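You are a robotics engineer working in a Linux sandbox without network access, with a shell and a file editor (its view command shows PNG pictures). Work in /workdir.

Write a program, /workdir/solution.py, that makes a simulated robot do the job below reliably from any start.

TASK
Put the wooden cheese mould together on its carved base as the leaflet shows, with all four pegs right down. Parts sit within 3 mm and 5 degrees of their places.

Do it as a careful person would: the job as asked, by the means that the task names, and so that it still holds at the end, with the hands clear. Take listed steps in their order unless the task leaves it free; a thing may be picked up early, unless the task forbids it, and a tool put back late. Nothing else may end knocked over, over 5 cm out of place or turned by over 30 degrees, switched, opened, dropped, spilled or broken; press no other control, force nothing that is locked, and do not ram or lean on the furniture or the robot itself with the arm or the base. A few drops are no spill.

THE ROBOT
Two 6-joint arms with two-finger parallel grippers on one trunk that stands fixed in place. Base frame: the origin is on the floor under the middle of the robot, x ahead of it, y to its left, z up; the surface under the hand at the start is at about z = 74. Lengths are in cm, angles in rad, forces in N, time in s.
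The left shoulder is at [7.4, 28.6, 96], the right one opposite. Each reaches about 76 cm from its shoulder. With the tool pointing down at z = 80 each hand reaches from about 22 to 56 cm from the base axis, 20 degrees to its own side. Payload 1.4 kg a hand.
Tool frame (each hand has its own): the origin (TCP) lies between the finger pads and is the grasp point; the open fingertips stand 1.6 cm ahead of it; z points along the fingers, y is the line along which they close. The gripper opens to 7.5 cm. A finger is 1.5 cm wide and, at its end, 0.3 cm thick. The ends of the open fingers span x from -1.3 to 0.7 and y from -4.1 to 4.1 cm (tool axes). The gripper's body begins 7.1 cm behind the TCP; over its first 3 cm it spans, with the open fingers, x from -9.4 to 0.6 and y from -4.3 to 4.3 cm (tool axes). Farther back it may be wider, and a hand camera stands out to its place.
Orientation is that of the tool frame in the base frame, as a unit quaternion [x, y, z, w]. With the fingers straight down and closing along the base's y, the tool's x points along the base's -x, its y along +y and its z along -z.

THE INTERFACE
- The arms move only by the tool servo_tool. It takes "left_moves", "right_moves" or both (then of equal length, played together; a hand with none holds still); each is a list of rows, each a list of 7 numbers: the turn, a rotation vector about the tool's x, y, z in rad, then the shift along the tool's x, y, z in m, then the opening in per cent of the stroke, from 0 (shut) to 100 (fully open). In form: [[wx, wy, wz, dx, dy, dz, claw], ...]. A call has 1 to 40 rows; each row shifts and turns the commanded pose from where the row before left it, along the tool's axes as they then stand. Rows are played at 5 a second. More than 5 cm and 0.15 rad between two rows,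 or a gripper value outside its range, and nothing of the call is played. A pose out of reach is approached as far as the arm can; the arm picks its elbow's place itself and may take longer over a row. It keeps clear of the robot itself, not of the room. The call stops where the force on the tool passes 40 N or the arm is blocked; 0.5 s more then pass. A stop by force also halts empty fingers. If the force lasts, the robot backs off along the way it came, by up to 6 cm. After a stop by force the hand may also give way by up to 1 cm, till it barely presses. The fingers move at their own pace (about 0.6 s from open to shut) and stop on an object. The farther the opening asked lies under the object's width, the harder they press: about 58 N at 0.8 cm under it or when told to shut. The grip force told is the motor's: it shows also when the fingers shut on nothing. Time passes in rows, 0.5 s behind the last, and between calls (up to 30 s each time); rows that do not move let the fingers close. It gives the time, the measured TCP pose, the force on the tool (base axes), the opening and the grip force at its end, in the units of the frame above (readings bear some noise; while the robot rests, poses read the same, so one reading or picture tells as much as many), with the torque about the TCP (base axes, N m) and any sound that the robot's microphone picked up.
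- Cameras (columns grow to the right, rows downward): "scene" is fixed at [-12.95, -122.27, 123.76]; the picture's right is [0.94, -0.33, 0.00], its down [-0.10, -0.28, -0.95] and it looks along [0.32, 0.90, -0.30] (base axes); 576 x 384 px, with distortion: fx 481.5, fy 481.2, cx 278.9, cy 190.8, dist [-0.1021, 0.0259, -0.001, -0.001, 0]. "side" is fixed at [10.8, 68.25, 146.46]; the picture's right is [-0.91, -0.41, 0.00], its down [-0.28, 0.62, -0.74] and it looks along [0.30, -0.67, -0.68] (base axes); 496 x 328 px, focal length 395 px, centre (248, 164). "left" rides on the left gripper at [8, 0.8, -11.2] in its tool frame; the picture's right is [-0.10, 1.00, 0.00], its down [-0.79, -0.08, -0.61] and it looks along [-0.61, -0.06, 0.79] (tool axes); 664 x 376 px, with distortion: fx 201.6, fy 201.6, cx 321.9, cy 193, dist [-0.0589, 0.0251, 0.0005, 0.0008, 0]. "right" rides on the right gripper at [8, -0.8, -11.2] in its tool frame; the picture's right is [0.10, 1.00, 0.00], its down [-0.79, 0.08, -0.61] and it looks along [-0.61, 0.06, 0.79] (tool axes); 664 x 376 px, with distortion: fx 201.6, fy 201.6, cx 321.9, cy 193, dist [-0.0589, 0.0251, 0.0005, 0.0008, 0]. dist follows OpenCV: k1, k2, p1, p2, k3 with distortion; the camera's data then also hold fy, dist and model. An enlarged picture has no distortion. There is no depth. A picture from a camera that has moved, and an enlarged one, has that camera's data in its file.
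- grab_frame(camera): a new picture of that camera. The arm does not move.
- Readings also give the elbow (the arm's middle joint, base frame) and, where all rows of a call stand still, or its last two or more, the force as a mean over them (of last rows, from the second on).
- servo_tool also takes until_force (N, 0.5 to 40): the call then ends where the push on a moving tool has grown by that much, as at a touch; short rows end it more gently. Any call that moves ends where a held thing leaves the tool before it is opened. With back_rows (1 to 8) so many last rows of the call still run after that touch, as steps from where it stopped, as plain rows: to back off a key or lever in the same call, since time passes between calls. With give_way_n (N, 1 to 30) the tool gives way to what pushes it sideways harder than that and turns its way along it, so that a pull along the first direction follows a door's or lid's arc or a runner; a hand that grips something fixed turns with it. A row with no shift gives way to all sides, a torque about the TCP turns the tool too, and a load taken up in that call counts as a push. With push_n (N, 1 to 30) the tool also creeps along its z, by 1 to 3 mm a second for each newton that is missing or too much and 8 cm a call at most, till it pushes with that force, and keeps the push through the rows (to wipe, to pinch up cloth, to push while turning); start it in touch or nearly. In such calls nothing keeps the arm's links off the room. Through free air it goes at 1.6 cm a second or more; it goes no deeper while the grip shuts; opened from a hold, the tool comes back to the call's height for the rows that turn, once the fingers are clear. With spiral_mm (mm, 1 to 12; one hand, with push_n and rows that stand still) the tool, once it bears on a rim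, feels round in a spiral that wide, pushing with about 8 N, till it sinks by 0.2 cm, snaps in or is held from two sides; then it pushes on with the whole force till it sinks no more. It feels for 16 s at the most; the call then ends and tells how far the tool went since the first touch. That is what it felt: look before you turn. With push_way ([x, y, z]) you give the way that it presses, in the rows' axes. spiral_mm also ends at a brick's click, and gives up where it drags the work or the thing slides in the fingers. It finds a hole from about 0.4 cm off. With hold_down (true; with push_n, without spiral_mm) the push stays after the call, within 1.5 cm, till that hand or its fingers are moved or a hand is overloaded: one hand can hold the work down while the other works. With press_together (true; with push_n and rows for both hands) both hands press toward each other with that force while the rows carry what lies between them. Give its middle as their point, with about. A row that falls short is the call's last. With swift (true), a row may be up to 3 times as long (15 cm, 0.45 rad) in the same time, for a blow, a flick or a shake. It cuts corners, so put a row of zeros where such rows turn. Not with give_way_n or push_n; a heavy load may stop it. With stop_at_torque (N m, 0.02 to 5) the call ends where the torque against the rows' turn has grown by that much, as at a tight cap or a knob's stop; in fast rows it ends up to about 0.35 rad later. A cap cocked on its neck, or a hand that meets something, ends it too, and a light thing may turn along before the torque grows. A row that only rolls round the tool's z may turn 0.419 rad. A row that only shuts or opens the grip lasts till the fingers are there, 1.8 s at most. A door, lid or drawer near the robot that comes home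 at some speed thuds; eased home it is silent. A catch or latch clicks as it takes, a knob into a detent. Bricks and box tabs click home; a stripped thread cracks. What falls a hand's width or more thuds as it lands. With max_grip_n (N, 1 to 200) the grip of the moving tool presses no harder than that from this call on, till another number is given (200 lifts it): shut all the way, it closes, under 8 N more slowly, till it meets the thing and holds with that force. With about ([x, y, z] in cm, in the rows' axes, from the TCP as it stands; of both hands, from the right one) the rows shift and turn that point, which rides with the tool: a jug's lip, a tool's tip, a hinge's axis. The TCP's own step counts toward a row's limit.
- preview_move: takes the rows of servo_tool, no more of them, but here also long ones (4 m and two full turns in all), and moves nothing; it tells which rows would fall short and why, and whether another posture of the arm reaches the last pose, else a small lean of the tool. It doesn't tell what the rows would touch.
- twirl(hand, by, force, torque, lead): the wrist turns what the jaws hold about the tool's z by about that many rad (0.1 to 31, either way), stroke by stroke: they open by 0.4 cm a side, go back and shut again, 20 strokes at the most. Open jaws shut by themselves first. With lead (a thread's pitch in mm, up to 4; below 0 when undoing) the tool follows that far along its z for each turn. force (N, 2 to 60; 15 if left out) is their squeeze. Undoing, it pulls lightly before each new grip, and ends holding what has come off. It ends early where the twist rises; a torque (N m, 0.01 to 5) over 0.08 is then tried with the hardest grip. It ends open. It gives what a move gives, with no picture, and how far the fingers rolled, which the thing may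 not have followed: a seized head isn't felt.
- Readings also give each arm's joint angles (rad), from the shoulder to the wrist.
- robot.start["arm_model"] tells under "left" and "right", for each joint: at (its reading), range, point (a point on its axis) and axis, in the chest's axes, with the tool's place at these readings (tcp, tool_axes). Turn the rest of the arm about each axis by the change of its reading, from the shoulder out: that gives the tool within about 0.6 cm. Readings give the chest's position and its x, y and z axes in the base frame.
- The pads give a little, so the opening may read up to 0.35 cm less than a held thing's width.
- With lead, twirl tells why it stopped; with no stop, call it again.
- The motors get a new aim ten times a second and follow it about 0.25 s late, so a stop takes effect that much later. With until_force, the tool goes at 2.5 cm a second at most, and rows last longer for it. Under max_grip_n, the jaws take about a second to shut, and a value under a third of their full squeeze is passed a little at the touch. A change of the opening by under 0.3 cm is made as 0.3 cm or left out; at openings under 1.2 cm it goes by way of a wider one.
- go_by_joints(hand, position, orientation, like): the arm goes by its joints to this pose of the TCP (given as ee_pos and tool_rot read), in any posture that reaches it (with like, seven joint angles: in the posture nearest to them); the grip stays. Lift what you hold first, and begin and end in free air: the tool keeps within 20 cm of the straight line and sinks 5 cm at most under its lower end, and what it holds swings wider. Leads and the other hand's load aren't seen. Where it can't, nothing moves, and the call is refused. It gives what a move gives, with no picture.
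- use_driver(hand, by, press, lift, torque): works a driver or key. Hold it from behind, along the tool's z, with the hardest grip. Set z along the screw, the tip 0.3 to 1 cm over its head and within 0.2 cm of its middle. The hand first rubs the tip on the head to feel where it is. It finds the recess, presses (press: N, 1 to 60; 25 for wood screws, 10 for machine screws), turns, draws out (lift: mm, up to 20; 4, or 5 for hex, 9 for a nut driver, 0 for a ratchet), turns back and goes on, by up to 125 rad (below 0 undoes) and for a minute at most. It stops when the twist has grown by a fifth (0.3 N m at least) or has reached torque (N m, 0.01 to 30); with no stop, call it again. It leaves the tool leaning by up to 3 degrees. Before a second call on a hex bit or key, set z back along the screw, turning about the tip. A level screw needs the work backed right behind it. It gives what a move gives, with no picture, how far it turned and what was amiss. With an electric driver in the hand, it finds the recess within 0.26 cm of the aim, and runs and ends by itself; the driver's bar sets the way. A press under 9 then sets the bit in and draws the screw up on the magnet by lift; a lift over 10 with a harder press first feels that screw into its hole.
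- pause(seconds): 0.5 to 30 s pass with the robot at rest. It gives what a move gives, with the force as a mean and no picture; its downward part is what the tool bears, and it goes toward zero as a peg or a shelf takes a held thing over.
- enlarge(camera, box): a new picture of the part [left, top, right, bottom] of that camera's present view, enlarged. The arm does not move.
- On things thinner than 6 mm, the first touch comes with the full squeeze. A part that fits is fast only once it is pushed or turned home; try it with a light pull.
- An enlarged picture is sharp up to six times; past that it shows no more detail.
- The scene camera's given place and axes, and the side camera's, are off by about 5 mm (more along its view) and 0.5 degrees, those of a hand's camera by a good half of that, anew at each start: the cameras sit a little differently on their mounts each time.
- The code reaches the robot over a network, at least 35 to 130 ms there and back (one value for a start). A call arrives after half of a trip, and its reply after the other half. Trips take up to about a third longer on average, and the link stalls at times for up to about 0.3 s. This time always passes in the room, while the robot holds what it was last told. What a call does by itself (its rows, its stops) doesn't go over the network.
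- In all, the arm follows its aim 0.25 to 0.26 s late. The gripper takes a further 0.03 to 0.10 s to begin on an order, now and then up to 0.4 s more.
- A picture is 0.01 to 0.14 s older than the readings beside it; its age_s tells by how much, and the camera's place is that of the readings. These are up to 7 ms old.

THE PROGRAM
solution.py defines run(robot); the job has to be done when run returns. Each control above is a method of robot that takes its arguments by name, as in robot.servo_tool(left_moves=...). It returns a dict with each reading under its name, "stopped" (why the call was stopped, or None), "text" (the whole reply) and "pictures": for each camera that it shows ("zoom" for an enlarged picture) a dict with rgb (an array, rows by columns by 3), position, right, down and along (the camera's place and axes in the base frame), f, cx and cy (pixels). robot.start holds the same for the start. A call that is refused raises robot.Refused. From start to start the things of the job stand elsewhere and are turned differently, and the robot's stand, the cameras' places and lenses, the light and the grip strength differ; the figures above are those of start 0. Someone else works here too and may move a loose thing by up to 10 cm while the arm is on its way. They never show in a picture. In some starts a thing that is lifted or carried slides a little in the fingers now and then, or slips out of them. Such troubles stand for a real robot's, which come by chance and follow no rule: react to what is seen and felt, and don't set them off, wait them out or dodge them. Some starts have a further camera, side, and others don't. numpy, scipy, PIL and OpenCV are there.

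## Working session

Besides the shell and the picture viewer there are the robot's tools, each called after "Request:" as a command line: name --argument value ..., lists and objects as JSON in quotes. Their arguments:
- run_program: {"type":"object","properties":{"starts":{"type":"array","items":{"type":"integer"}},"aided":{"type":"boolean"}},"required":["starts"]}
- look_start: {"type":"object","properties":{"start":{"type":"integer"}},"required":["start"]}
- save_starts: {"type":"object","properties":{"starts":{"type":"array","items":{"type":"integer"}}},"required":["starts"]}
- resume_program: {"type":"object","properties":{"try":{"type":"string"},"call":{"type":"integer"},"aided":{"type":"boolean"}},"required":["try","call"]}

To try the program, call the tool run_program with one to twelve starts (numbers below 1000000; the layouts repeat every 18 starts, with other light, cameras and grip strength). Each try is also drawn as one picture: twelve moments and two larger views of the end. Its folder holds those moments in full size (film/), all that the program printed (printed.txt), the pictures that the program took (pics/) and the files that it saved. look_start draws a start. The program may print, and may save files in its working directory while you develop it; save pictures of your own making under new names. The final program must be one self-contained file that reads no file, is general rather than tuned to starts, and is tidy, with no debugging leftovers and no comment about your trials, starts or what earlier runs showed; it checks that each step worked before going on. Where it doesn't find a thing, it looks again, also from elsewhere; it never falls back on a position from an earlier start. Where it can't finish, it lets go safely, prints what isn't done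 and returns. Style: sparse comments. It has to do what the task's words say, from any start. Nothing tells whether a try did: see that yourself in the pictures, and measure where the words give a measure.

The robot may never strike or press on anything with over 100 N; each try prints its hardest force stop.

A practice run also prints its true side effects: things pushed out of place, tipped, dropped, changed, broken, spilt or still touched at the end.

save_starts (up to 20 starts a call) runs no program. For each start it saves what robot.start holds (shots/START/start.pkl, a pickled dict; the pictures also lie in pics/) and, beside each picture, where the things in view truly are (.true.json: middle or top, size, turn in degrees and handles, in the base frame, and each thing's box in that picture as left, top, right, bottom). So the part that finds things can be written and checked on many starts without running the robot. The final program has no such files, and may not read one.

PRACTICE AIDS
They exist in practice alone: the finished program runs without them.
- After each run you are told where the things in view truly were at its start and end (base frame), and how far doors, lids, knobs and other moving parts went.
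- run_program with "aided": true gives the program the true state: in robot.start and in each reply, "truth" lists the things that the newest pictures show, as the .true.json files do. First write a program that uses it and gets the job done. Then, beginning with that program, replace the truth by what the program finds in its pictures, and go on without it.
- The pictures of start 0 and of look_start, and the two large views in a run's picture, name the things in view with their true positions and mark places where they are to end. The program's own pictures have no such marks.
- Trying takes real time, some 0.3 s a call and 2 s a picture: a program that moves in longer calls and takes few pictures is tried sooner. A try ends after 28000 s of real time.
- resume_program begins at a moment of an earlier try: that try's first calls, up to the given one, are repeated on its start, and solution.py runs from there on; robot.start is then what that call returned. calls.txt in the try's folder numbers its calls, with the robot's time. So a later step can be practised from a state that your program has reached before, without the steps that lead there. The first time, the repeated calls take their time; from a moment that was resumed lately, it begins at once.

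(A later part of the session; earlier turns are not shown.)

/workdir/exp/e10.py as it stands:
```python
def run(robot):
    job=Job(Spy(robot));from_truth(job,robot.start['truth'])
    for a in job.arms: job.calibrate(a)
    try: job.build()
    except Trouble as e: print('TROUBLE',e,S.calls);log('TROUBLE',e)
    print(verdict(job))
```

View /workdir/v/a.png

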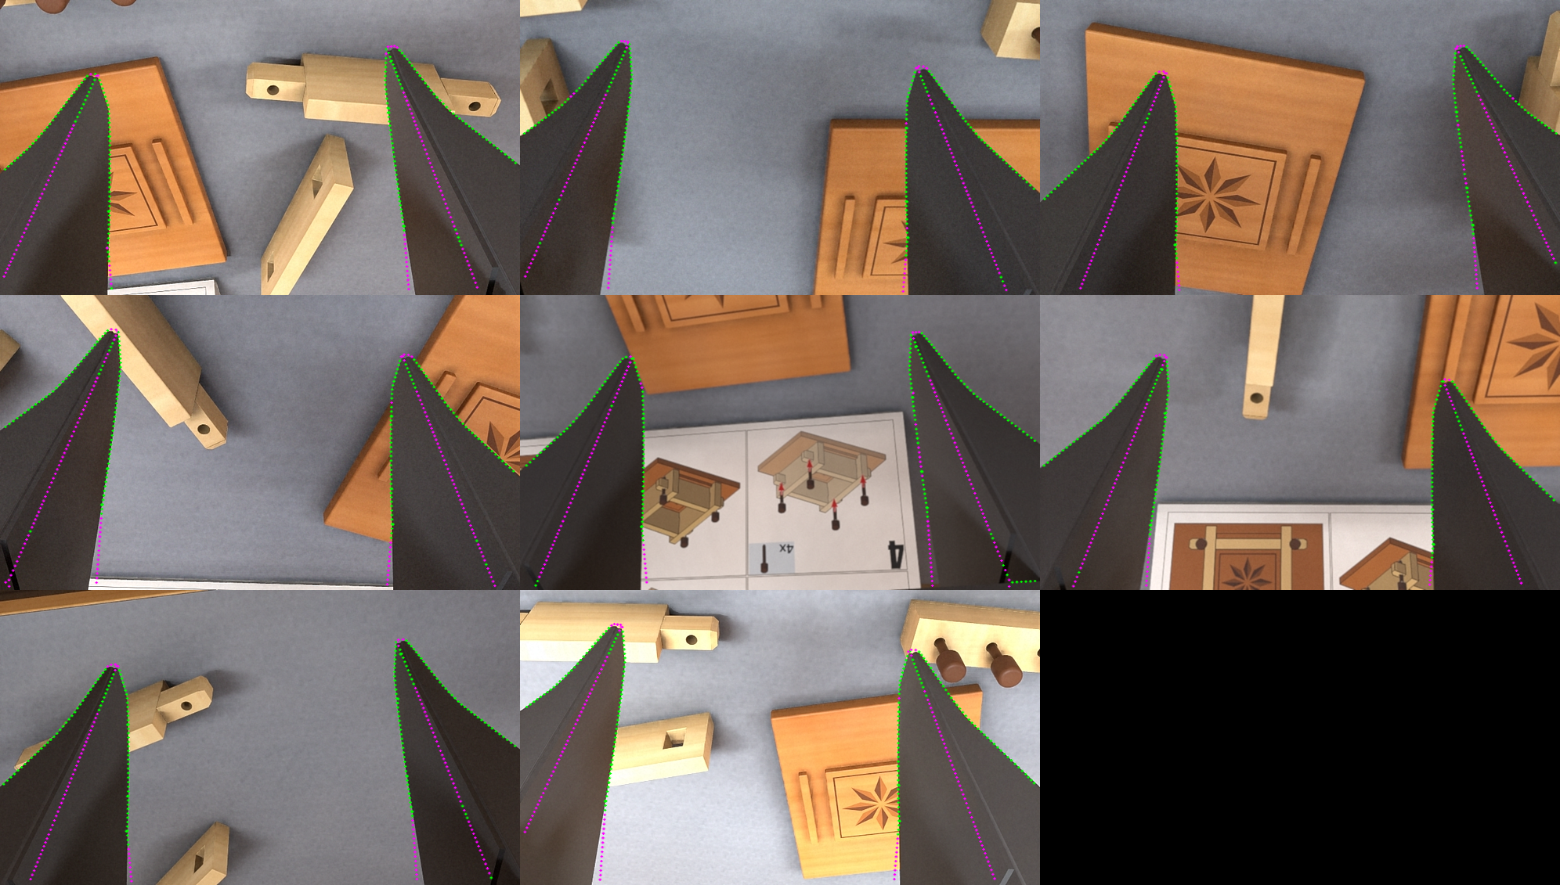

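```bash
cd /workdir && ls && wc -l src/*.py exp/devlog.py exp/e10.py && cat src/a_base.py src/b_shapes.py
```

```text
dev.py
exp
kin0.py
lay.py
lay2.py
lg.sh
mk.sh
mont.py
mont2.py
pics
runs
shots
solution.py
src
start0
t1.py
t10.py
t11.py
t12.py
t13.py
t14.py
t15.py
t16.py
t17.py
t18.py
t2.py
t20.py
t21.py
t3.py
t3b.py
t4.py
t5.py
t6.py
t7.py
t8.py
t9.py
t_ik.py
v
  113 src/a_base.py
  150 src/b_shapes.py
  250 src/c_fit.py
  182 src/d_arm.py
  126 src/e_world.py
  134 src/g_plan.py
  306 src/h_job.py
  116 exp/devlog.py
    6 exp/e10.py
 1383 total
import contextlib
import copy
import functools
import itertools

import cv2
import numpy as np
from scipy.spatial import ConvexHull
from scipy.spatial.transform import Rotation as Rot

UP = np.array([0.0, 0.0, 1.0])
DEG = np.pi / 180


def pose(R=None, p=(0, 0, 0)):
    T = np.eye(4)
    if R is not None:
        T[:3, :3] = R
    T[:3, 3] = p
    return T


def inv(T):
    return pose(T[:3, :3].T, -T[:3, :3].T @ T[:3, 3])


def rotm(v):
    return cv2.Rodrigues(np.asarray(v, float))[0]


def rotv(R):
    return Rot.from_matrix(R[:3, :3]).as_rotvec()


def shift(x=0.0, y=0.0, z=0.0):
    return pose(None, (x, y, z))


def turn(x=0.0, y=0.0, z=0.0):
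    return pose(rotm((x, y, z)))


def flat(x, y, z, yaw):
    return pose(rotm((0, 0, yaw)), (x, y, z))


def yaw_of(T):
    return np.arctan2(T[1, 0], T[0, 0])


def apply(T, pts):
    return np.asarray(pts, float) @ T[:3, :3].T + T[:3, 3]


def wrap(a, period=2 * np.pi):
    return (a + period / 2) % period - period / 2


def between(A, B, t):
    return pose(A[:3, :3] @ rotm(rotv(inv(A) @ B) * t), A[:3, 3] + t * (B[:3, 3] - A[:3, 3]))


def offset(A, B):
    """Shift and turn from A to B, in world axes."""
    return np.r_[B[:3, 3] - A[:3, 3], rotv(B[:3, :3] @ A[:3, :3].T)]


def moved(T, d):
    return pose(rotm(d[3:]) @ T[:3, :3], T[:3, 3] + d[:3])


DOWN = turn(y=np.pi)

LOW = np.array([-2.58, -1.53, 0.035, -1.535, -1.535, -2.059])
HIGH = -LOW
HIGH[1:3] = 2.05, 3.05
UPPER, FORE, FORE_BEND = 26.4, np.hypot(24.5, 6.0), np.arctan2(6.0, 24.5)


def joints(side, T):
    """Azimuth, shoulder, elbow, wrist pitch, yaw and roll for tool poses; and the spare reach in cm."""
    x, z = T[..., :3, 0], T[..., :3, 2]
    w = T[..., :3, 3] - 16.63 * z - 4.4 * x - (6.0, 30.0 * side, 96.0)
    az = np.arctan2(w[..., 1], w[..., 0])
    out = np.stack([np.cos(az), np.sin(az), 0 * az], -1)
    lean = np.arctan2((z * out).sum(-1), -z[..., 2])
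    q5 = np.arcsin(np.clip(z[..., 1] * out[..., 0] - z[..., 0] * out[..., 1], -1, 1))
    fwd = np.cos(lean)[..., None] * out + np.sin(lean)[..., None] * UP
    q6 = np.arctan2((x * np.cross(z, fwd)).sum(-1), -(x * fwd).sum(-1))
    r = np.hypot(w[..., 0], w[..., 1]) - 2.0 - 7.4 * np.sin(lean)
    h = w[..., 2] + 7.4 * np.cos(lean)
    d = np.hypot(r, h)
    bend = np.arccos(np.clip((d * d - UPPER ** 2 - FORE ** 2) / (2 * UPPER * FORE), -1, 0.98))
    q2 = np.arctan2(r, h) - np.arctan2(FORE * np.sin(bend), UPPER + FORE * np.cos(bend))
    q3 = bend + FORE_BEND
    return np.stack([az, q2, q3, np.pi - lean - q2 - q3, q5, q6], -1), UPPER + FORE - d


def tool_pose(side, q):
    T = flat(6.0, 30.0 * side, 96.0, q[0]) @ shift(2.0) @ turn(y=q[1]) @ shift(z=UPPER) @ turn(y=q[2] - np.pi / 2)
    T = T @ shift(24.5, 0, 6.0) @ turn(y=q[3] - np.pi / 2) @ shift(z=-7.4) @ turn(x=q[4]) @ turn(z=q[5])
    return T @ shift(-4.4, 0, -16.63) @ DOWN


def jacobian(side, q, point=(0, 0, 0)):
    at = tool_pose(side, q) @ shift(*point)
    return np.array([offset(at, tool_pose(side, q + d) @ shift(*point)) for d in np.eye(6) * 1e-3]).T * 1e3


def leeway(side, T):
    """How far tool poses lie inside the arm's reach, in about cm; below 0 they are out of it."""
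    q, spare = joints(side, T)
    return np.minimum(spare, 20 * np.minimum(q - LOW, HIGH - q).min(-1))


# ---------------------------------------------------------------- shapes (cm)

TABLE_Z = 74.0
DECK, BASE_H = 1.4, 2.0
WALL_H, THICK = 6.0, 1.6
SEAT = 5.82
HOLE_X, TENON_TOP = 7.2, 4.1
PEG_LEN, PEG_SHAFT = 7.0, 5.2
BLOCK_HOLES = (-6, -2, 2, 6)

GREY, PALE, ORANGE, BROWN, BLACK = range(5)
TINT = np.array([[0.0, 0.0], [0.16, 0.42], [0.5, 0.6], [0.5, 0.28], [0.03, 0.03]])
SHADE = np.array([0.3, 0.0, 0.3, 1.1, 1.1])


class Solid:
    """A convex piece: its planes, and its edges with the two planes that meet in each."""

    def __init__(self, pts):
        self.pts = np.asarray(pts, float)
        hull = ConvexHull(self.pts)
        _, first, face = np.unique(hull.equations.round(4) + 0.0, axis=0, return_index=True, return_inverse=True)
        face = face.ravel()
        self.planes = hull.equations[first]
        self.edges = np.array([[*np.delete(tri, k), face[i], face[j]]
                               for i, tri in enumerate(hull.simplices)
                               for k, j in enumerate(hull.neighbors[i]) if j > i and face[i] != face[j]])


class Shape:
    """Convex pieces, and marks on them: segments (from, to) that are dark to their left, or thin dark lines."""

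    def __init__(self, colour, pieces, marks=(), lines=()):
        self.colour = colour
        self.solids = [Solid(p) for p in pieces]
        self.marks = np.array(marks, float).reshape(-1, 2, 3)
        self.lines = np.array(lines, float).reshape(-1, 2, 3)
        self.pts = np.vstack([s.pts for s in self.solids])


def box(xs, ys, zs):
    return np.array([[x, y, z] for x in xs for y in ys for z in zs], float)


def ring(r, z, x=0.0, n=20):
    a = np.arange(n) * 2 * np.pi / n
    return np.c_[x + r * np.cos(a), r * np.sin(a), np.full(n, z)]


def loop(pts):
    return list(zip(pts, np.roll(pts, -1, axis=0)))


def base_shape():
    z = (DECK, BASE_H)
    pieces = [box((-11.5, 11.5), (-9, 9), (0, DECK)), box((-4.92, 4.92), (-4.92, 4.92), z)]
    pieces += [box((-4.92, 4.92), (s * 6.72, s * 7.42), z) for s in (-1, 1)]
    petal = np.array([[0.34, 0, 0], [1.98, -0.6, 0], [3.95, 0, 0], [1.98, 0.6, 0]]) + BASE_H * UP
    star = [e for k in range(8) for e in loop(apply(turn(z=k * np.pi / 4), petal))]
    frame = loop(np.array([[1, 1, 0], [-1, 1, 0], [-1, -1, 0], [1, -1, 0]]) * 4.27 + BASE_H * UP)
    return Shape(ORANGE, pieces, star, frame)


def tenon_shape():
    pieces, holes = [box((-5, 5), (-0.8, 0.8), (0, WALL_H))], []
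    for s in (-1, 1):
        pieces.append(np.vstack([box((s * 5, s * 8.6), (-0.8, 0.8), (1.9, TENON_TOP)), box((s * 9,), (-0.58, 0.58), (2.12, 3.88))]))
        holes += loop(ring(0.41, TENON_TOP, s * HOLE_X))
    return Shape(PALE, pieces, holes)


def slotted_shape():
    y, z = (-0.8, 0.8), (1.75, 4.25)
    pieces = [box((-8.6, 8.6), y, (0, z[0])), box((-8.6, 8.6), y, (z[1], WALL_H)), box((-4.92, 4.92), y, z)]
    return Shape(PALE, pieces + [box((s * 6.72, s * 8.6), y, z) for s in (-1, 1)])


def peg_shape():
    head = [ring(0.84, PEG_SHAFT)] + [ring(0.62 + 0.22 * np.cos(a), PEG_LEN - 0.22 + 0.22 * np.sin(a)) for a in np.arange(5) * np.pi / 8]
    return Shape(BROWN, [np.vstack([ring(0.2, 0), ring(0.35, 0.55), ring(0.35, PEG_SHAFT)]), np.vstack(head)])


def block_shape():
    return Shape(PALE, [box((-8, 8), (-1.8, 1.8), (0, 3.2))], [e for x in BLOCK_HOLES for e in loop(ring(0.41, 3.2, x))])


# A finger in the tool frame: height behind the TCP, back edge, thickness.
FINGER = np.array([[-1.42, -0.44, 0.24], [-0.8, -1.06, 0.36], [0.8, -2.3, 0.61], [1.6, -2.81, 0.81], [3.2, -5.0, 1.46],
                   [4.7, -9.5, 1.95], [6.4, -9.5, 2.2]])


def finger_shape(side):
    cuts = [box((0.62, back), (0, side * thick), (-h,)) for h, back, thick in FINGER]
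    return Shape(BLACK, [np.vstack(pair) for pair in zip(cuts, cuts[1:])])


BASE, TENON, SLOTTED, PEG, BLOCK = base_shape(), tenon_shape(), slotted_shape(), peg_shape(), block_shape()
FINGERS = {s: finger_shape(s) for s in (-1, 1)}
PALM = Shape(BLACK, [box((-9.5, 0.8), (-4.4, 4.4), (-9.2, -6.2)), box((-7.4, -1.4), (-3, 3), (-20, -9.2))])
STAND = Shape(BLACK, [box((-20, 16.4), (-41.5, 41.5), (79, 86))])
COLUMN = Shape(BLACK, [box((-6.3, 6.3), (-6.3, 6.3), (86, 106))])
NAMES = {BASE: 'base', TENON: 'tenon wall', SLOTTED: 'slotted wall', PEG: 'peg', BLOCK: 'peg block'}


class Thing:
    """A thing on the table or, with `on` and `seat` (a pose in that one's frame), on another thing."""

    def __init__(self, shape, T, on=None, seat=None):
        self.shape, self.name, self.T, self.on, self.seat = shape, NAMES.get(shape), T, on, seat
        self.share = 0.0

    @property
    def pts(self):
        return apply(self.T, self.shape.pts)

    @property
    def stray(self):
        """Shift and turn from its seat."""
        T = inv(self.on.T @ self.seat) @ self.T
        return np.r_[T[:3, 3], rotv(T)]


def around(pts, margin):
    return (pts[:, None] + box((-margin, margin), (-margin, margin), (-margin / 2, margin / 2))).reshape(-1, 3)


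def gripper_points(gap):
    h = np.array([-1.42, -0.4, 0.8, 2, 3.2, 4.7, 6.4])
    back, thick = np.interp(h, FINGER[:, 0], FINGER[:, 1]), np.interp(h, FINGER[:, 0], FINGER[:, 2])
    fingers = [np.c_[0.62 + (back - 0.62) * u, s * (gap / 2 + thick), -h] for u in (0, 0.5, 1) for s in (-1, 1)]
    return np.vstack(fingers + [box((-9.5, -4.4, 0.8), (-4.4, 0, 4.4), (-6.2,)), box((7.3, 10), (-2, 0, 2), (-10.6, -12.5))])


def distance(pts, things):
    """The least distance from each set of points to the things' bounding boxes."""
    least = np.full(pts.shape[:-2], 99.0)
    for t in things:
        local = apply(inv(t.T), pts)
        d = np.maximum(t.shape.pts.min(0) - local, local - t.shape.pts.max(0))
        least = np.minimum(least, (np.linalg.norm(np.maximum(d, 0), axis=-1) + np.minimum(d.max(-1), 0)).min(-1))
    return least


def clearance(tools, gap, things):
    return distance(gripper_points(gap) @ tools[..., :3, :3].swapaxes(-1, -2) + tools[..., None, :3, 3], things)


ROBOT = [Thing(STAND, np.eye(4)), Thing(COLUMN, shift(6, 30)), Thing(COLUMN, shift(6, -30))]
```

```bash
cd /workdir && cat src/c_fit.py src/d_arm.py
```

```text
# ---------------------------------------------------------------- fitting shapes to pictures

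class View:
    """An undistorted picture with its camera."""

    def __init__(self, pic):
        R = np.array([pic['right'], pic['down'], pic['along']], float).T
        u, _, vt = np.linalg.svd(R)
        self.C = pose(u @ vt, pic['position'])
        self.f, self.c = float(pic['f']), np.array([pic['cx'], pic['cy']], float)
        rgb = np.ascontiguousarray(pic['rgb'][..., :3])
        self.size = np.array(rgb.shape[1::-1])
        self.K = np.array([[self.f, 0, self.c[0]], [0, pic.get('fy', self.f), self.c[1]], [0, 0, 1]])
        self.dist = np.array(pic.get('dist', np.zeros(5)), float)
        if self.dist.any():
            ideal = np.array([[self.f, 0, self.c[0]], [0, self.f, self.c[1]], [0, 0, 1]])
            maps = cv2.initUndistortRectifyMap(self.K, self.dist, None, ideal, tuple(map(int, self.size)), cv2.CV_32FC1)
            rgb = cv2.remap(rgb, *maps, cv2.INTER_LINEAR, borderMode=cv2.BORDER_REPLICATE)
        self.rgb = rgb
        self.soft = cv2.GaussianBlur(rgb.astype(np.float32), (0, 0), 0.8)

    def project(self, X):
        return X[..., :2] / np.maximum(X[..., 2:], 0.5) * self.f + self.c

    def rays(self, uv):
        return np.concatenate([(uv - self.c) / self.f, np.ones(uv.shape[:-1] + (1,))], axis=-1)

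    def inside(self, uv, margin=0):
        return ((uv > margin) & (uv < self.size - 1 - margin)).all(axis=-1)


def sample(image, uv):
    return cv2.remap(image, uv.astype(np.float32), None, cv2.INTER_LINEAR, borderMode=cv2.BORDER_REPLICATE)


class Item:
    """A shape in a fit. Its pose is in the world, or in the camera if it rides along.
    slack (shift, turn; in its own axes, about pivot) is how far the fit may move it."""

    def __init__(self, shape, T, slack=0.0, rides=False, used=True, pivot=(0, 0, 0)):
        self.shape, self.T, self.rides, self.used = shape, T.copy(), rides, used
        self.slack = np.maximum(np.ones(6) * slack, 1e-4)
        self.pivot = shift(*pivot)
        self.seen = self.found = 0

    @property
    def share(self):
        return self.found / max(self.seen, 1)


def seen_from(C, items):
    return [item.T if item.rides else inv(C) @ item.T for item in items]


def tint(rgb):
    v = np.log(rgb + 6.0)
    return np.stack([v[..., 0] - v[..., 1], v[..., 1] - v[..., 2]], axis=-1)


def cast(rays, items, poses, grow=0.0):
    """Depth, item number and face normal of what each ray from the camera meets first."""
    depth, who, normal = np.full(len(rays), 1e3), np.full(len(rays), -1), np.zeros((len(rays), 3))
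    unit = rays / np.linalg.norm(rays, axis=1, keepdims=True)
    for k, (item, T) in enumerate(zip(items, poses)):
        for solid in item.shape.solids:
            pts = apply(T, solid.pts)
            mid = pts.mean(0)
            reach = np.linalg.norm(pts - mid, axis=1).max() + 2 * grow
            near = np.flatnonzero(mid @ mid - np.maximum(unit @ mid, 0) ** 2 < reach ** 2)
            if not len(near):
                continue
            n = solid.planes[:, :3] @ T[:3, :3].T
            slope = rays[near] @ n.T
            slope[np.abs(slope) < 1e-9] = 1e-9
            t = (n @ T[:3, 3] - solid.planes[:, 3] + grow) / slope
            entries = np.where(slope < 0, t, -1e9)
            enter, leave = entries.max(1), np.where(slope > 0, t, 1e9).min(1)
            hit = (enter < leave) & (enter > 0.5) & (enter < depth[near])
            i = near[hit]
            depth[i], who[i], normal[i] = enter[hit], k, n[entries.argmax(1)[hit]]
    return depth, who, normal


EDGE, MARK, LINE = range(3)


def segments(shape, eye):
    """The shape's segments that can show from eye (in its frame), and their kinds."""
    segs, kinds = [], []
    for solid in shape.solids:
        front = solid.planes[:, :3] @ eye + solid.planes[:, 3] > 0
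        a, b = solid.edges[:, 2], solid.edges[:, 3]
        sharp = (solid.planes[a, :3] * solid.planes[b, :3]).sum(1) < 0.88
        segs.append(solid.pts[solid.edges[(front[a] != front[b]) | (front[a] & sharp), :2]])
        kinds += [EDGE] * len(segs[-1])
    for flat_segs, kind in ((shape.marks, MARK), (shape.lines, LINE)):
        segs.append(flat_segs[flat_segs[:, 0, 2] < eye[2] - 1])
        kinds += [kind] * len(segs[-1])
    return np.vstack(segs), np.array(kinds)


def outline(view, items, poses, pitch=6.0):
    """Points along the visible edges: place in their item, item, pixel, normal, kind, step in tint, weight."""
    parts = []
    for k, (item, T) in enumerate(zip(items, poses)):
        if not item.used:
            continue
        segs, kinds = segments(item.shape, inv(T)[:3, 3])
        ends = apply(T, segs)
        span = np.diff(view.project(ends), axis=1)[:, 0]
        length = np.linalg.norm(span, axis=1)
        count = np.where((ends[..., 2].min(1) > 1) & (length > 0.5), np.minimum(np.ceil(length / pitch), 150), 0).astype(int)
        i = np.repeat(np.arange(len(segs)), count)
        t = (np.arange(len(i)) - np.repeat(np.cumsum(count) - count, count) + 0.5) / count[i]
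        X = segs[i, 0] + t[:, None] * (segs[i, 1] - segs[i, 0])
        n = span[i, ::-1] * (1, -1) / length[i, None]
        parts.append((X, np.full(len(i), k), apply(T, X), n, kinds[i], np.minimum(length[i] / count[i] / pitch, 1)))
    X, own, Xc, n, kind, weight = map(np.concatenate, zip(*parts))
    uv = view.project(Xc)
    keep = view.inside(uv, 4)
    X, own, Xc, n, kind, weight, uv = (v[keep] for v in (X, own, Xc, n, kind, weight, uv))
    rays = view.rays(np.vstack([uv, uv - 1.5 * n, uv + 1.5 * n]))
    depth, who, normal = (v.reshape(3, len(uv), *v.shape[1:]) for v in cast(rays, items, poses))
    colour = np.array([item.shape.colour for item in items] + [GREY])[who]
    gap = ((rays.reshape(3, -1, 3)[2] * depth[2, :, None] - rays.reshape(3, -1, 3)[1] * depth[1, :, None]) * normal[1]).sum(1)
    smooth = ((normal[1] * normal[2]).sum(1) > 0.88) & (np.abs(gap) < 0.2) & (colour[1] == colour[2])
    keep = (depth[0] > Xc[:, 2] - 0.12) & ((who[1] == own) | (who[2] == own)) & ((kind != EDGE) | ~smooth)
    gripper = [k for k, item in enumerate(items) if item.shape.colour == BLACK]
    if gripper:
        hidden = cast(rays[:len(uv)], [items[k] for k in gripper], [poses[k] for k in gripper], 0.15)[0] < Xc[:, 2]
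        keep &= ~hidden | np.isin(own, gripper)
    step = TINT[colour[2]] - TINT[colour[1]]
    dark = SHADE[colour[2]] - SHADE[colour[1]]
    return tuple(v[keep] for v in (X, own, uv, n, kind, step, dark, weight))


def suits(rise, change, kind, step, dark):
    """How well (0 to 1) steps in brightness and tint suit each point of an outline."""
    size = np.linalg.norm(step, axis=1)[:, None]
    match = (change[..., 0] * step[:, :1] + change[..., 1] * step[:, 1:]) / np.maximum(size, 0.1) ** 2
    suit = np.where(size > 0.1, np.clip((match - 0.12) / 0.35, 0, 1), np.clip(5 * np.abs(rise) - 0.1, 0, 0.5))
    suit = np.maximum(suit, np.clip((-rise * dark[:, None] - 0.06) / 0.3, 0, 0.8) * ((match > -0.6) | (np.abs(dark) > 0.5)[:, None]))
    return np.where((kind == MARK)[:, None], np.clip((-rise - 0.03) / 0.12, 0, 1), suit)


def scan(view, items, poses, chosen, moves, reach):
    """How well the chosen items' edges lie within reach (pixels) of the picture's after each move (camera frame)."""
    X, own, _, n, kind, step, dark, weight = outline(view, items, poses, 9.0)
    keep = np.isin(own, chosen) & (kind != LINE)
    if keep.sum() < 6:
        return np.zeros(len(moves))
    X, own, n, kind, step, dark, weight = (v[keep] for v in (X, own, n, kind, step, dark, weight))
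    Xc = np.einsum('nij,nj->ni', np.array(poses)[own], np.c_[X, np.ones(len(X))])
    uv = view.project((Xc @ moves[:, :3].reshape(-1, 4).T).reshape(len(X), -1, 3).astype(np.float32))
    shade = cv2.GaussianBlur(np.dstack([np.log(view.soft.mean(2) + 12), tint(view.soft)]), (0, 0), reach / 2.5)
    change = sample(shade, uv + reach * n[:, None]) - sample(shade, uv - reach * n[:, None])
    suit = np.where(view.inside(uv), suits(0.7 * change[..., 0], 0.6 * change[..., 1:], kind, step, dark), 0.3)
    return weight @ suit / weight.sum()


def grid(*ranges):
    """Small moves (shift, turn) on a grid; each range is (axis, extent, step)."""
    axes = [np.zeros(1)] * 6
    for axis, extent, step in ranges:
        axes[axis] = np.arange(-(n := round(extent / step)), n + 1) * step
    v = np.stack(np.meshgrid(*axes), -1).reshape(-1, 6)
    moves = np.tile(np.eye(4), (len(v), 1, 1))
    moves[:, :3, :3], moves[:, :3, 3] = Rot.from_rotvec(v[:, 3:]).as_matrix(), v[:, :3]
    return moves


def edge_candidates(view, uv, n, kind, step, dark, window):
    """Offsets along each normal at which the picture has an edge, and how well each suits (0 to 1)."""
    s = np.arange(-window - 4, window + 5)
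    line = uv[:, None] + s[None, :, None] * n[:, None]
    along = n[:, None, ::-1] * (1, -1)
    rgb = sum(sample(view.soft, line + k * along) for k in (-1.5, 0, 1.5)) / 3
    lum = np.log(rgb.mean(2) + 12)
    slope = np.linalg.norm(rgb[:, 4:-2] - rgb[:, 2:-4], axis=2)
    trough = (lum[:, :-6] + lum[:, 6:]) / 2 - lum[:, 3:-3]
    peaks = np.where((kind == LINE)[:, None], trough, slope)
    a, b, c = peaks[:, :-2], peaks[:, 1:-1], peaks[:, 2:]
    offset = s[4:-4] + np.clip(0.5 * (a - c) / np.minimum(a - 2 * b + c, -1e-6), -0.5, 0.5)
    hue = tint(rgb)
    suit = suits(lum[:, 6:-2] - lum[:, 2:-6], hue[:, 7:-1] - hue[:, 1:-7], kind, step, dark)
    thin = np.minimum(lum[:, 1:-7], lum[:, 7:-1]) - lum[:, 4:-4]
    suit = np.where((kind == LINE)[:, None], np.clip((thin - 0.02) / 0.08, 0, 1), suit)
    strongest = cv2.dilate(b.astype(np.float32), np.ones((1, 7), np.uint8))
    suit = suit * ((b > a) & (b >= c)) * (b / np.maximum(strongest, 1e-6)) ** 2 * view.inside(line[:, 4:-4], 1)
    best = np.argsort(-suit, axis=1)[:, :6]
    return np.take_along_axis(offset, best, 1), np.take_along_axis(suit, best, 1)


def twist(v):
    return pose(rotm(v[3:]), v[:3])


def fit(view, C, items, slack, pivot, windows=(24, 12, 6, 4)):
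    """Moves the camera C (by about slack, in the axes of the pose pivot) and the items till their edges
    lie on the picture's. Gives the camera's pose."""
    sigma = np.concatenate([np.maximum(np.ones(6) * slack, 1e-4)] + [item.slack for item in items])
    x = np.zeros(len(sigma))
    rides = np.array([item.rides for item in items])
    eye = inv(C) @ pivot

    def frames():
        world = eye @ twist(x[:6])
        own = [(np.eye(4) if item.rides else world @ inv(pivot)) @ item.T @ item.pivot @ twist(x[6 * k + 6:6 * k + 12])
               for k, item in enumerate(items)]
        return world, own, [F @ inv(item.pivot) for F, item in zip(own, items)]

    own, weight, good = np.zeros(0, int), np.zeros(0), np.zeros(0)
    for window in windows:
        X, own, uv, n, kind, step, dark, weight = outline(view, items, frames()[2])
        good = np.zeros(len(X))
        if len(X) < 8:
            break
        offset, suit = edge_candidates(view, uv, n, kind, step, dark, window)
        goal = (uv * n).sum(1)[:, None] + offset
        for width in np.geomspace(window / 2.5, max(window / 8, 0.8), 6):
            world, pivots, poses = frames()
            P = np.array(poses)[own]
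            Xc = np.einsum('nij,nj->ni', P[:, :3, :3], X) + P[:, :3, 3]
            miss = goal - (view.project(Xc) * n).sum(1)[:, None]
            w = suit * np.exp(-0.5 * (miss / width) ** 2)
            total = w.sum(1)
            r = (w * miss).sum(1) / (total + 1e-9)
            w = weight * total / (total + 0.15) * np.maximum(suit.max(1), 0.2) / (2.0 * width) ** 2
            grad = np.c_[n, -(n * Xc[:, :2]).sum(1) / Xc[:, 2]] * view.f / Xc[:, 2:]
            J = np.zeros((len(X), len(x)))
            for k, (F, rows) in enumerate([(world, ~rides[own])] + [(F, own == k) for k, F in enumerate(pivots)]):
                lever = np.cross(Xc[rows] - F[:3, 3], grad[rows])
                J[rows, 6 * k:6 * k + 6] = np.c_[grad[rows] @ F[:3, :3], lever @ F[:3, :3]]
            H = (J.T * w) @ J + np.diag(sigma ** -2.0)
            x += np.linalg.solve(H, J.T @ (w * r) - x / sigma ** 2)
            good = (suit * (np.abs(miss) < 1.6)).max(1) > 0.15
        weight = weight * np.where((kind == EDGE) & ~step.any(1), 0.3, 1)
    for k, item in enumerate(items):
        item.T = item.T @ item.pivot @ twist(x[6 * k + 6:6 * k + 12]) @ inv(item.pivot)
        item.seen, item.found = weight[own == k].sum(), (weight * good)[own == k].sum()
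    return pivot @ inv(eye @ twist(x[:6]))


def gripper_items(mount, gap, used=False):
    """The gripper as its own camera sees it; mount is the camera's pose in the tool."""
    T = inv(mount)
    return [Item(FINGERS[s], T @ shift(y=s * gap / 2), rides=True, used=used) for s in (-1, 1)] + [
        Item(PALM, T, rides=True, used=False)]


# ---------------------------------------------------------------- one arm

class Trouble(Exception):
    """A step did not go as it should."""


class Dropped(Trouble):
    pass


# Per joint: how far the command must lead before it moves, and how much a small step scatters.
FRICTION = np.array([0.7, 1.8, 1.15, 0.8, 0.8, 0.85]) * DEG
SCATTER = np.array([0.12, 0.25, 0.3, 0.1, 0.07, 0.3]) * DEG
STIFFNESS = np.array([80, 80, 80, 10, 10, 10]) * 100.0
# How far a fit may move a held thing in the fingers.
LOOSE, STANDING, FIRM = (0.15, 0.05, 0.2, 0.008, 0.04, 0.008), (0.15, 0.05, 0.01, 0.008, 0.05, 0), 0.0
MOVING = np.array([[k >> j & 1 for j in range(6)] for k in range(1, 64)], float)


class Arm:
    """Poses given to it are true ones; `error` (in axes that swing with the arm) leads there from the readings."""

    def __init__(self, robot, name):
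        self.robot, self.name, self.side = robot, name, 1 if name == 'left' else -1
        self.take(robot.start)
        self.command = self.read
        self.lens = View(robot.start['pictures'][name])
        self.mount = inv(self.read) @ self.lens.C
        self.error = np.zeros(6)
        self.claw = 100.0
        self.stick = FRICTION * [[1, 1.1, 1, 0.9, 0.9, 0.9], [1, 0.9, 1, 0.9, 1, 1]]
        self.held = self.grip = None
        self.slack = FIRM

    def take(self, reply):
        signs = (-self.side, 1, 1, 1, self.side, self.side)
        q = (np.delete(reply[self.name + '_joint angles'], 2) - (0, 0, 0, 0, np.pi / 2, 0)) * signs
        T = pose(Rot.from_quat(reply[self.name + '_tool_rot']).as_matrix(), reply[self.name + '_ee_pos'])
        weight = np.repeat((0.07, 0.5), 3)
        J = jacobian(self.side, q) * weight[:, None]
        self.q = q + np.linalg.solve(J.T @ J + np.eye(6), J.T @ (offset(tool_pose(self.side, q), T) * weight))
        self.read, self.gap = tool_pose(self.side, self.q), reply[self.name + '_finger_gap']

    def swing(self, T):
        return np.kron(np.eye(2), rotm((0, 0, np.arctan2(T[1, 3] - 30 * self.side, T[0, 3] - 6))))

    @property
    def T(self):
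        return moved(self.read, self.swing(self.read) @ self.error)

    def correct(self, T):
        self.error = self.swing(self.read).T @ offset(self.read, T)

    def angles(self, T):
        """The joint readings at which the tool truly is at T."""
        return joints(self.side, moved(T, -self.swing(T) @ self.error))[0]

    def play(self, qs, **options):
        rows, poses, last = [], [], self.command
        for q in qs:
            goal = tool_pose(self.side, np.clip(q, LOW + (0, 0, FORE_BEND, 0, 0, 0), HIGH))
            if goal[0, 3] < 32:
                tries = goal + np.arange(0, 12, 0.1)[:, None, None] * (shift(1) - np.eye(4))
                goal = tries[np.argmax(clearance(tries, max(self.gap, 0.075 * self.claw), ROBOT) > 0.25)]
            d = offset(last, goal)
            n = int(max(np.linalg.norm(d[:3]) / 4.8, np.linalg.norm(d[3:]) / 0.145)) + 1
            for T in [between(last, goal, k / n) for k in range(1, n + 1)]:
                step = inv(last) @ T
                rows.append([*map(float, rotv(step)), *map(float, step[:3, 3] / 100), float(self.claw)])
                poses.append(last := T)
        for i in range(0, len(rows), 40):
            reply = self.robot.servo_tool(**{self.name + '_moves': rows[i:i + 40]}, **options)
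            self.take(reply)
            self.command = self.read if reply['stopped'] else poses[i:i + 40][-1]
            if self.held and self.gap < (0.3 if self.held.shape is BASE else 0.9):
                raise Dropped(f'a {self.held.name} slipped out of the {self.name} hand')
            if reply['stopped']:
                raise Trouble(reply['stopped'])
            if 'out of reach' in reply['text']:
                self.rejoin()
                raise Trouble(f'the {self.name} arm fell short')

    def rejoin(self):
        """Sets the command to where the arm stands, after rows that were cut short."""
        self.command = self.read
        with contextlib.suppress(self.robot.Refused):
            self.take(self.robot.go_by_joints(hand=self.name, position=self.read[:3, 3].tolist(),
                                              orientation=Rot.from_matrix(self.read[:3, :3]).as_quat().tolist()))

    def follow(self, qs, load=0.0):
        """Plays joint angles, each ahead by the friction that holds its joint back."""
        qs = np.array(qs)
        lead, leads = np.zeros(6), []
        for step in np.diff(qs, axis=0, prepend=[self.q]):
            lead = np.clip(lead + 2.5 * step, -0.75 * self.stick[0], 0.75 * self.stick[1])
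            leads.append(lead)
        qs = qs + load
        self.play([*(qs + leads), *[qs[-1] + lead] * 2, qs[-1]])

    def stretch(self, A, B, pace, swing=False):
        """Poses from A to B, eased in and out: on a straight line, or by the joints."""
        qa, qb = joints(self.side, np.array([A, B]))[0]
        size = max(np.linalg.norm(B[:3, 3] - A[:3, 3]) / pace, np.abs(qb - qa).max() / 0.11 if swing else 0,
                   np.linalg.norm(rotv(inv(A) @ B)) / 0.11)
        t = np.arange(1, (n := int(1.25 * size) + 1) + 1) / n
        t = 0.5 * t + 0.25 * (1 - np.cos(np.pi * t))
        return [tool_pose(self.side, qa + s * (qb - qa)) if swing else between(A, B, s) for s in t]

    def slide(self, *goals, pace=1.5, force=np.zeros(3)):
        """Moves on straight lines, allowing for a force that the held thing's foot has to exert."""
        poses = [self.T, *goals]
        load = force @ jacobian(self.side, self.q, self.grip[:3, 3])[:3] / STIFFNESS if self.held else 0.0
        self.follow([self.angles(T) for A, B in zip(poses, poses[1:]) for T in self.stretch(A, B, pace)], load)

    def settle(self, goal, point=(0, 0, 0), tol=(0.15, 0.15, 0.2, 0.02, 0.02, 0.02), axes=np.eye(4), above=0.0, tries=8,
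               free=True):
        """Nudges the joints over their friction till the tool's `point` is within tol (along axes) of goal's,
        or that far above it on the arc along which the shoulder alone lowers it."""
        tol = np.asarray(tol, float)
        for left in range(tries, -1, -1):
            J = jacobian(self.side, self.q, point)
            miss = offset(self.T @ shift(*point), goal @ shift(*point))
            scale = np.kron(np.eye(2), axes[:3, :3].T) / tol[:, None]
            if above:
                scale = scale @ (np.eye(6) - np.outer(J[:, 1] / J[2, 1] - np.eye(6)[2], np.eye(6)[2]))
                miss += above * J[:, 1] / J[2, 1]
            miss, J = scale @ miss, scale @ J
            if np.abs(miss).max() < 1 or not left:
                return np.abs(miss).max() < 1
            A = J * MOVING[:, None]
            dq = np.linalg.solve(A.swapaxes(1, 2) @ A + np.diag(0.002 / SCATTER ** 2), (miss @ A)[..., None])[..., 0]
            cost = ((dq @ J.T - miss) ** 2).sum(1) + 0.3 * ((A * (SCATTER + 0.25 * np.abs(dq))[:, None]) ** 2).sum((1, 2))
            self.nudge(dq[np.argmin(cost + 0.1 * MOVING.sum(1))], free)

    def nudge(self, dq, learn):
        q, way, moving = self.q, (dq > 0).astype(int), np.abs(dq) > 0.02 * DEG
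        stick = self.stick[way, range(6)]
        if np.abs(dq).max() < 0.5 * DEG:
            self.play([q + moving * (1.5 * np.sign(dq) * stick + 1.6 * dq), q + dq])
        else:
            self.play([q + moving * (np.sign(dq) * stick + 0.8 * dq)] * 3 + [q + 0.8 * dq])
        got = (self.q - q) * np.sign(dq)
        lack = np.where(got < np.minimum(0.05 * DEG, 0.4 * np.abs(dq)), 0.1 * FRICTION, 0.5 * (np.abs(dq) - got))
        stick = stick + learn * moving * np.clip(lack, -0.15 * FRICTION, 0.15 * FRICTION)
        self.stick[way, range(6)] = np.clip(stick, 0.4 * FRICTION, 1.8 * FRICTION)

    def sink(self, depth):
        """Lowers the hand by the shoulder alone; friction holds the other joints where they are."""
        q, way = self.q, np.eye(6)[1]
        dq = -depth / jacobian(self.side, q)[2, 1]
        lead = np.sign(dq) * self.stick[int(dq > 0), 1]
        self.play([q + way * (lead + s * dq) for s in (0, 0.3, 0.6, 0.9, 0.9)] + [q + way * dq])

    def press(self, goal, force, point):
        """Eases the command to where the tool, held at goal, bears with this force (world axes) at its point."""
        q = self.angles(goal)
        J = jacobian(self.side, q, point)
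        way = np.linalg.solve(J, np.r_[force / np.linalg.norm(force), 0, 0, 0])
        end = q + force @ J[:3] / STIFFNESS + np.clip(way, -0.6 * self.stick[0], 0.6 * self.stick[1])
        start = joints(self.side, self.command)[0]
        self.play([start + s * (end - start) for s in (0.25, 0.5, 0.75, 1, 1)])

    def relax(self):
        start = joints(self.side, self.command)[0]
        self.play([start + s * (self.q - start) for s in (0.4, 0.8, 1)])

    def set_claw(self, width, **options):
        self.claw = float(np.clip(width / 7.5 * 100, 0, 100))
        self.play([self.q] * 4, **options)

    def picture(self, pts=None):
        """A picture from the hand's camera; enlarged round pts (world) if given."""
        if pts is None:
            return View(self.robot.grab_frame(camera=self.name)['pictures'][self.name])
        X = apply(inv(self.T @ self.mount), pts)
        X[:, 2] = np.maximum(X[:, 2], np.maximum(0.5 * np.hypot(X[:, 0], X[:, 1]), 1))
        uv = cv2.projectPoints(X, np.zeros(3), np.zeros(3), self.lens.K, self.lens.dist)[0][:, 0]
        lo, hi = np.clip(uv.min(0), 0, self.lens.size - 60), np.clip(uv.max(0), 60, self.lens.size)
        frame = [int(v) for v in (*lo, *np.maximum(hi, lo + 40))]
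        return View(self.robot.enlarge(camera=self.name, box=frame)['pictures']['zoom'])
```

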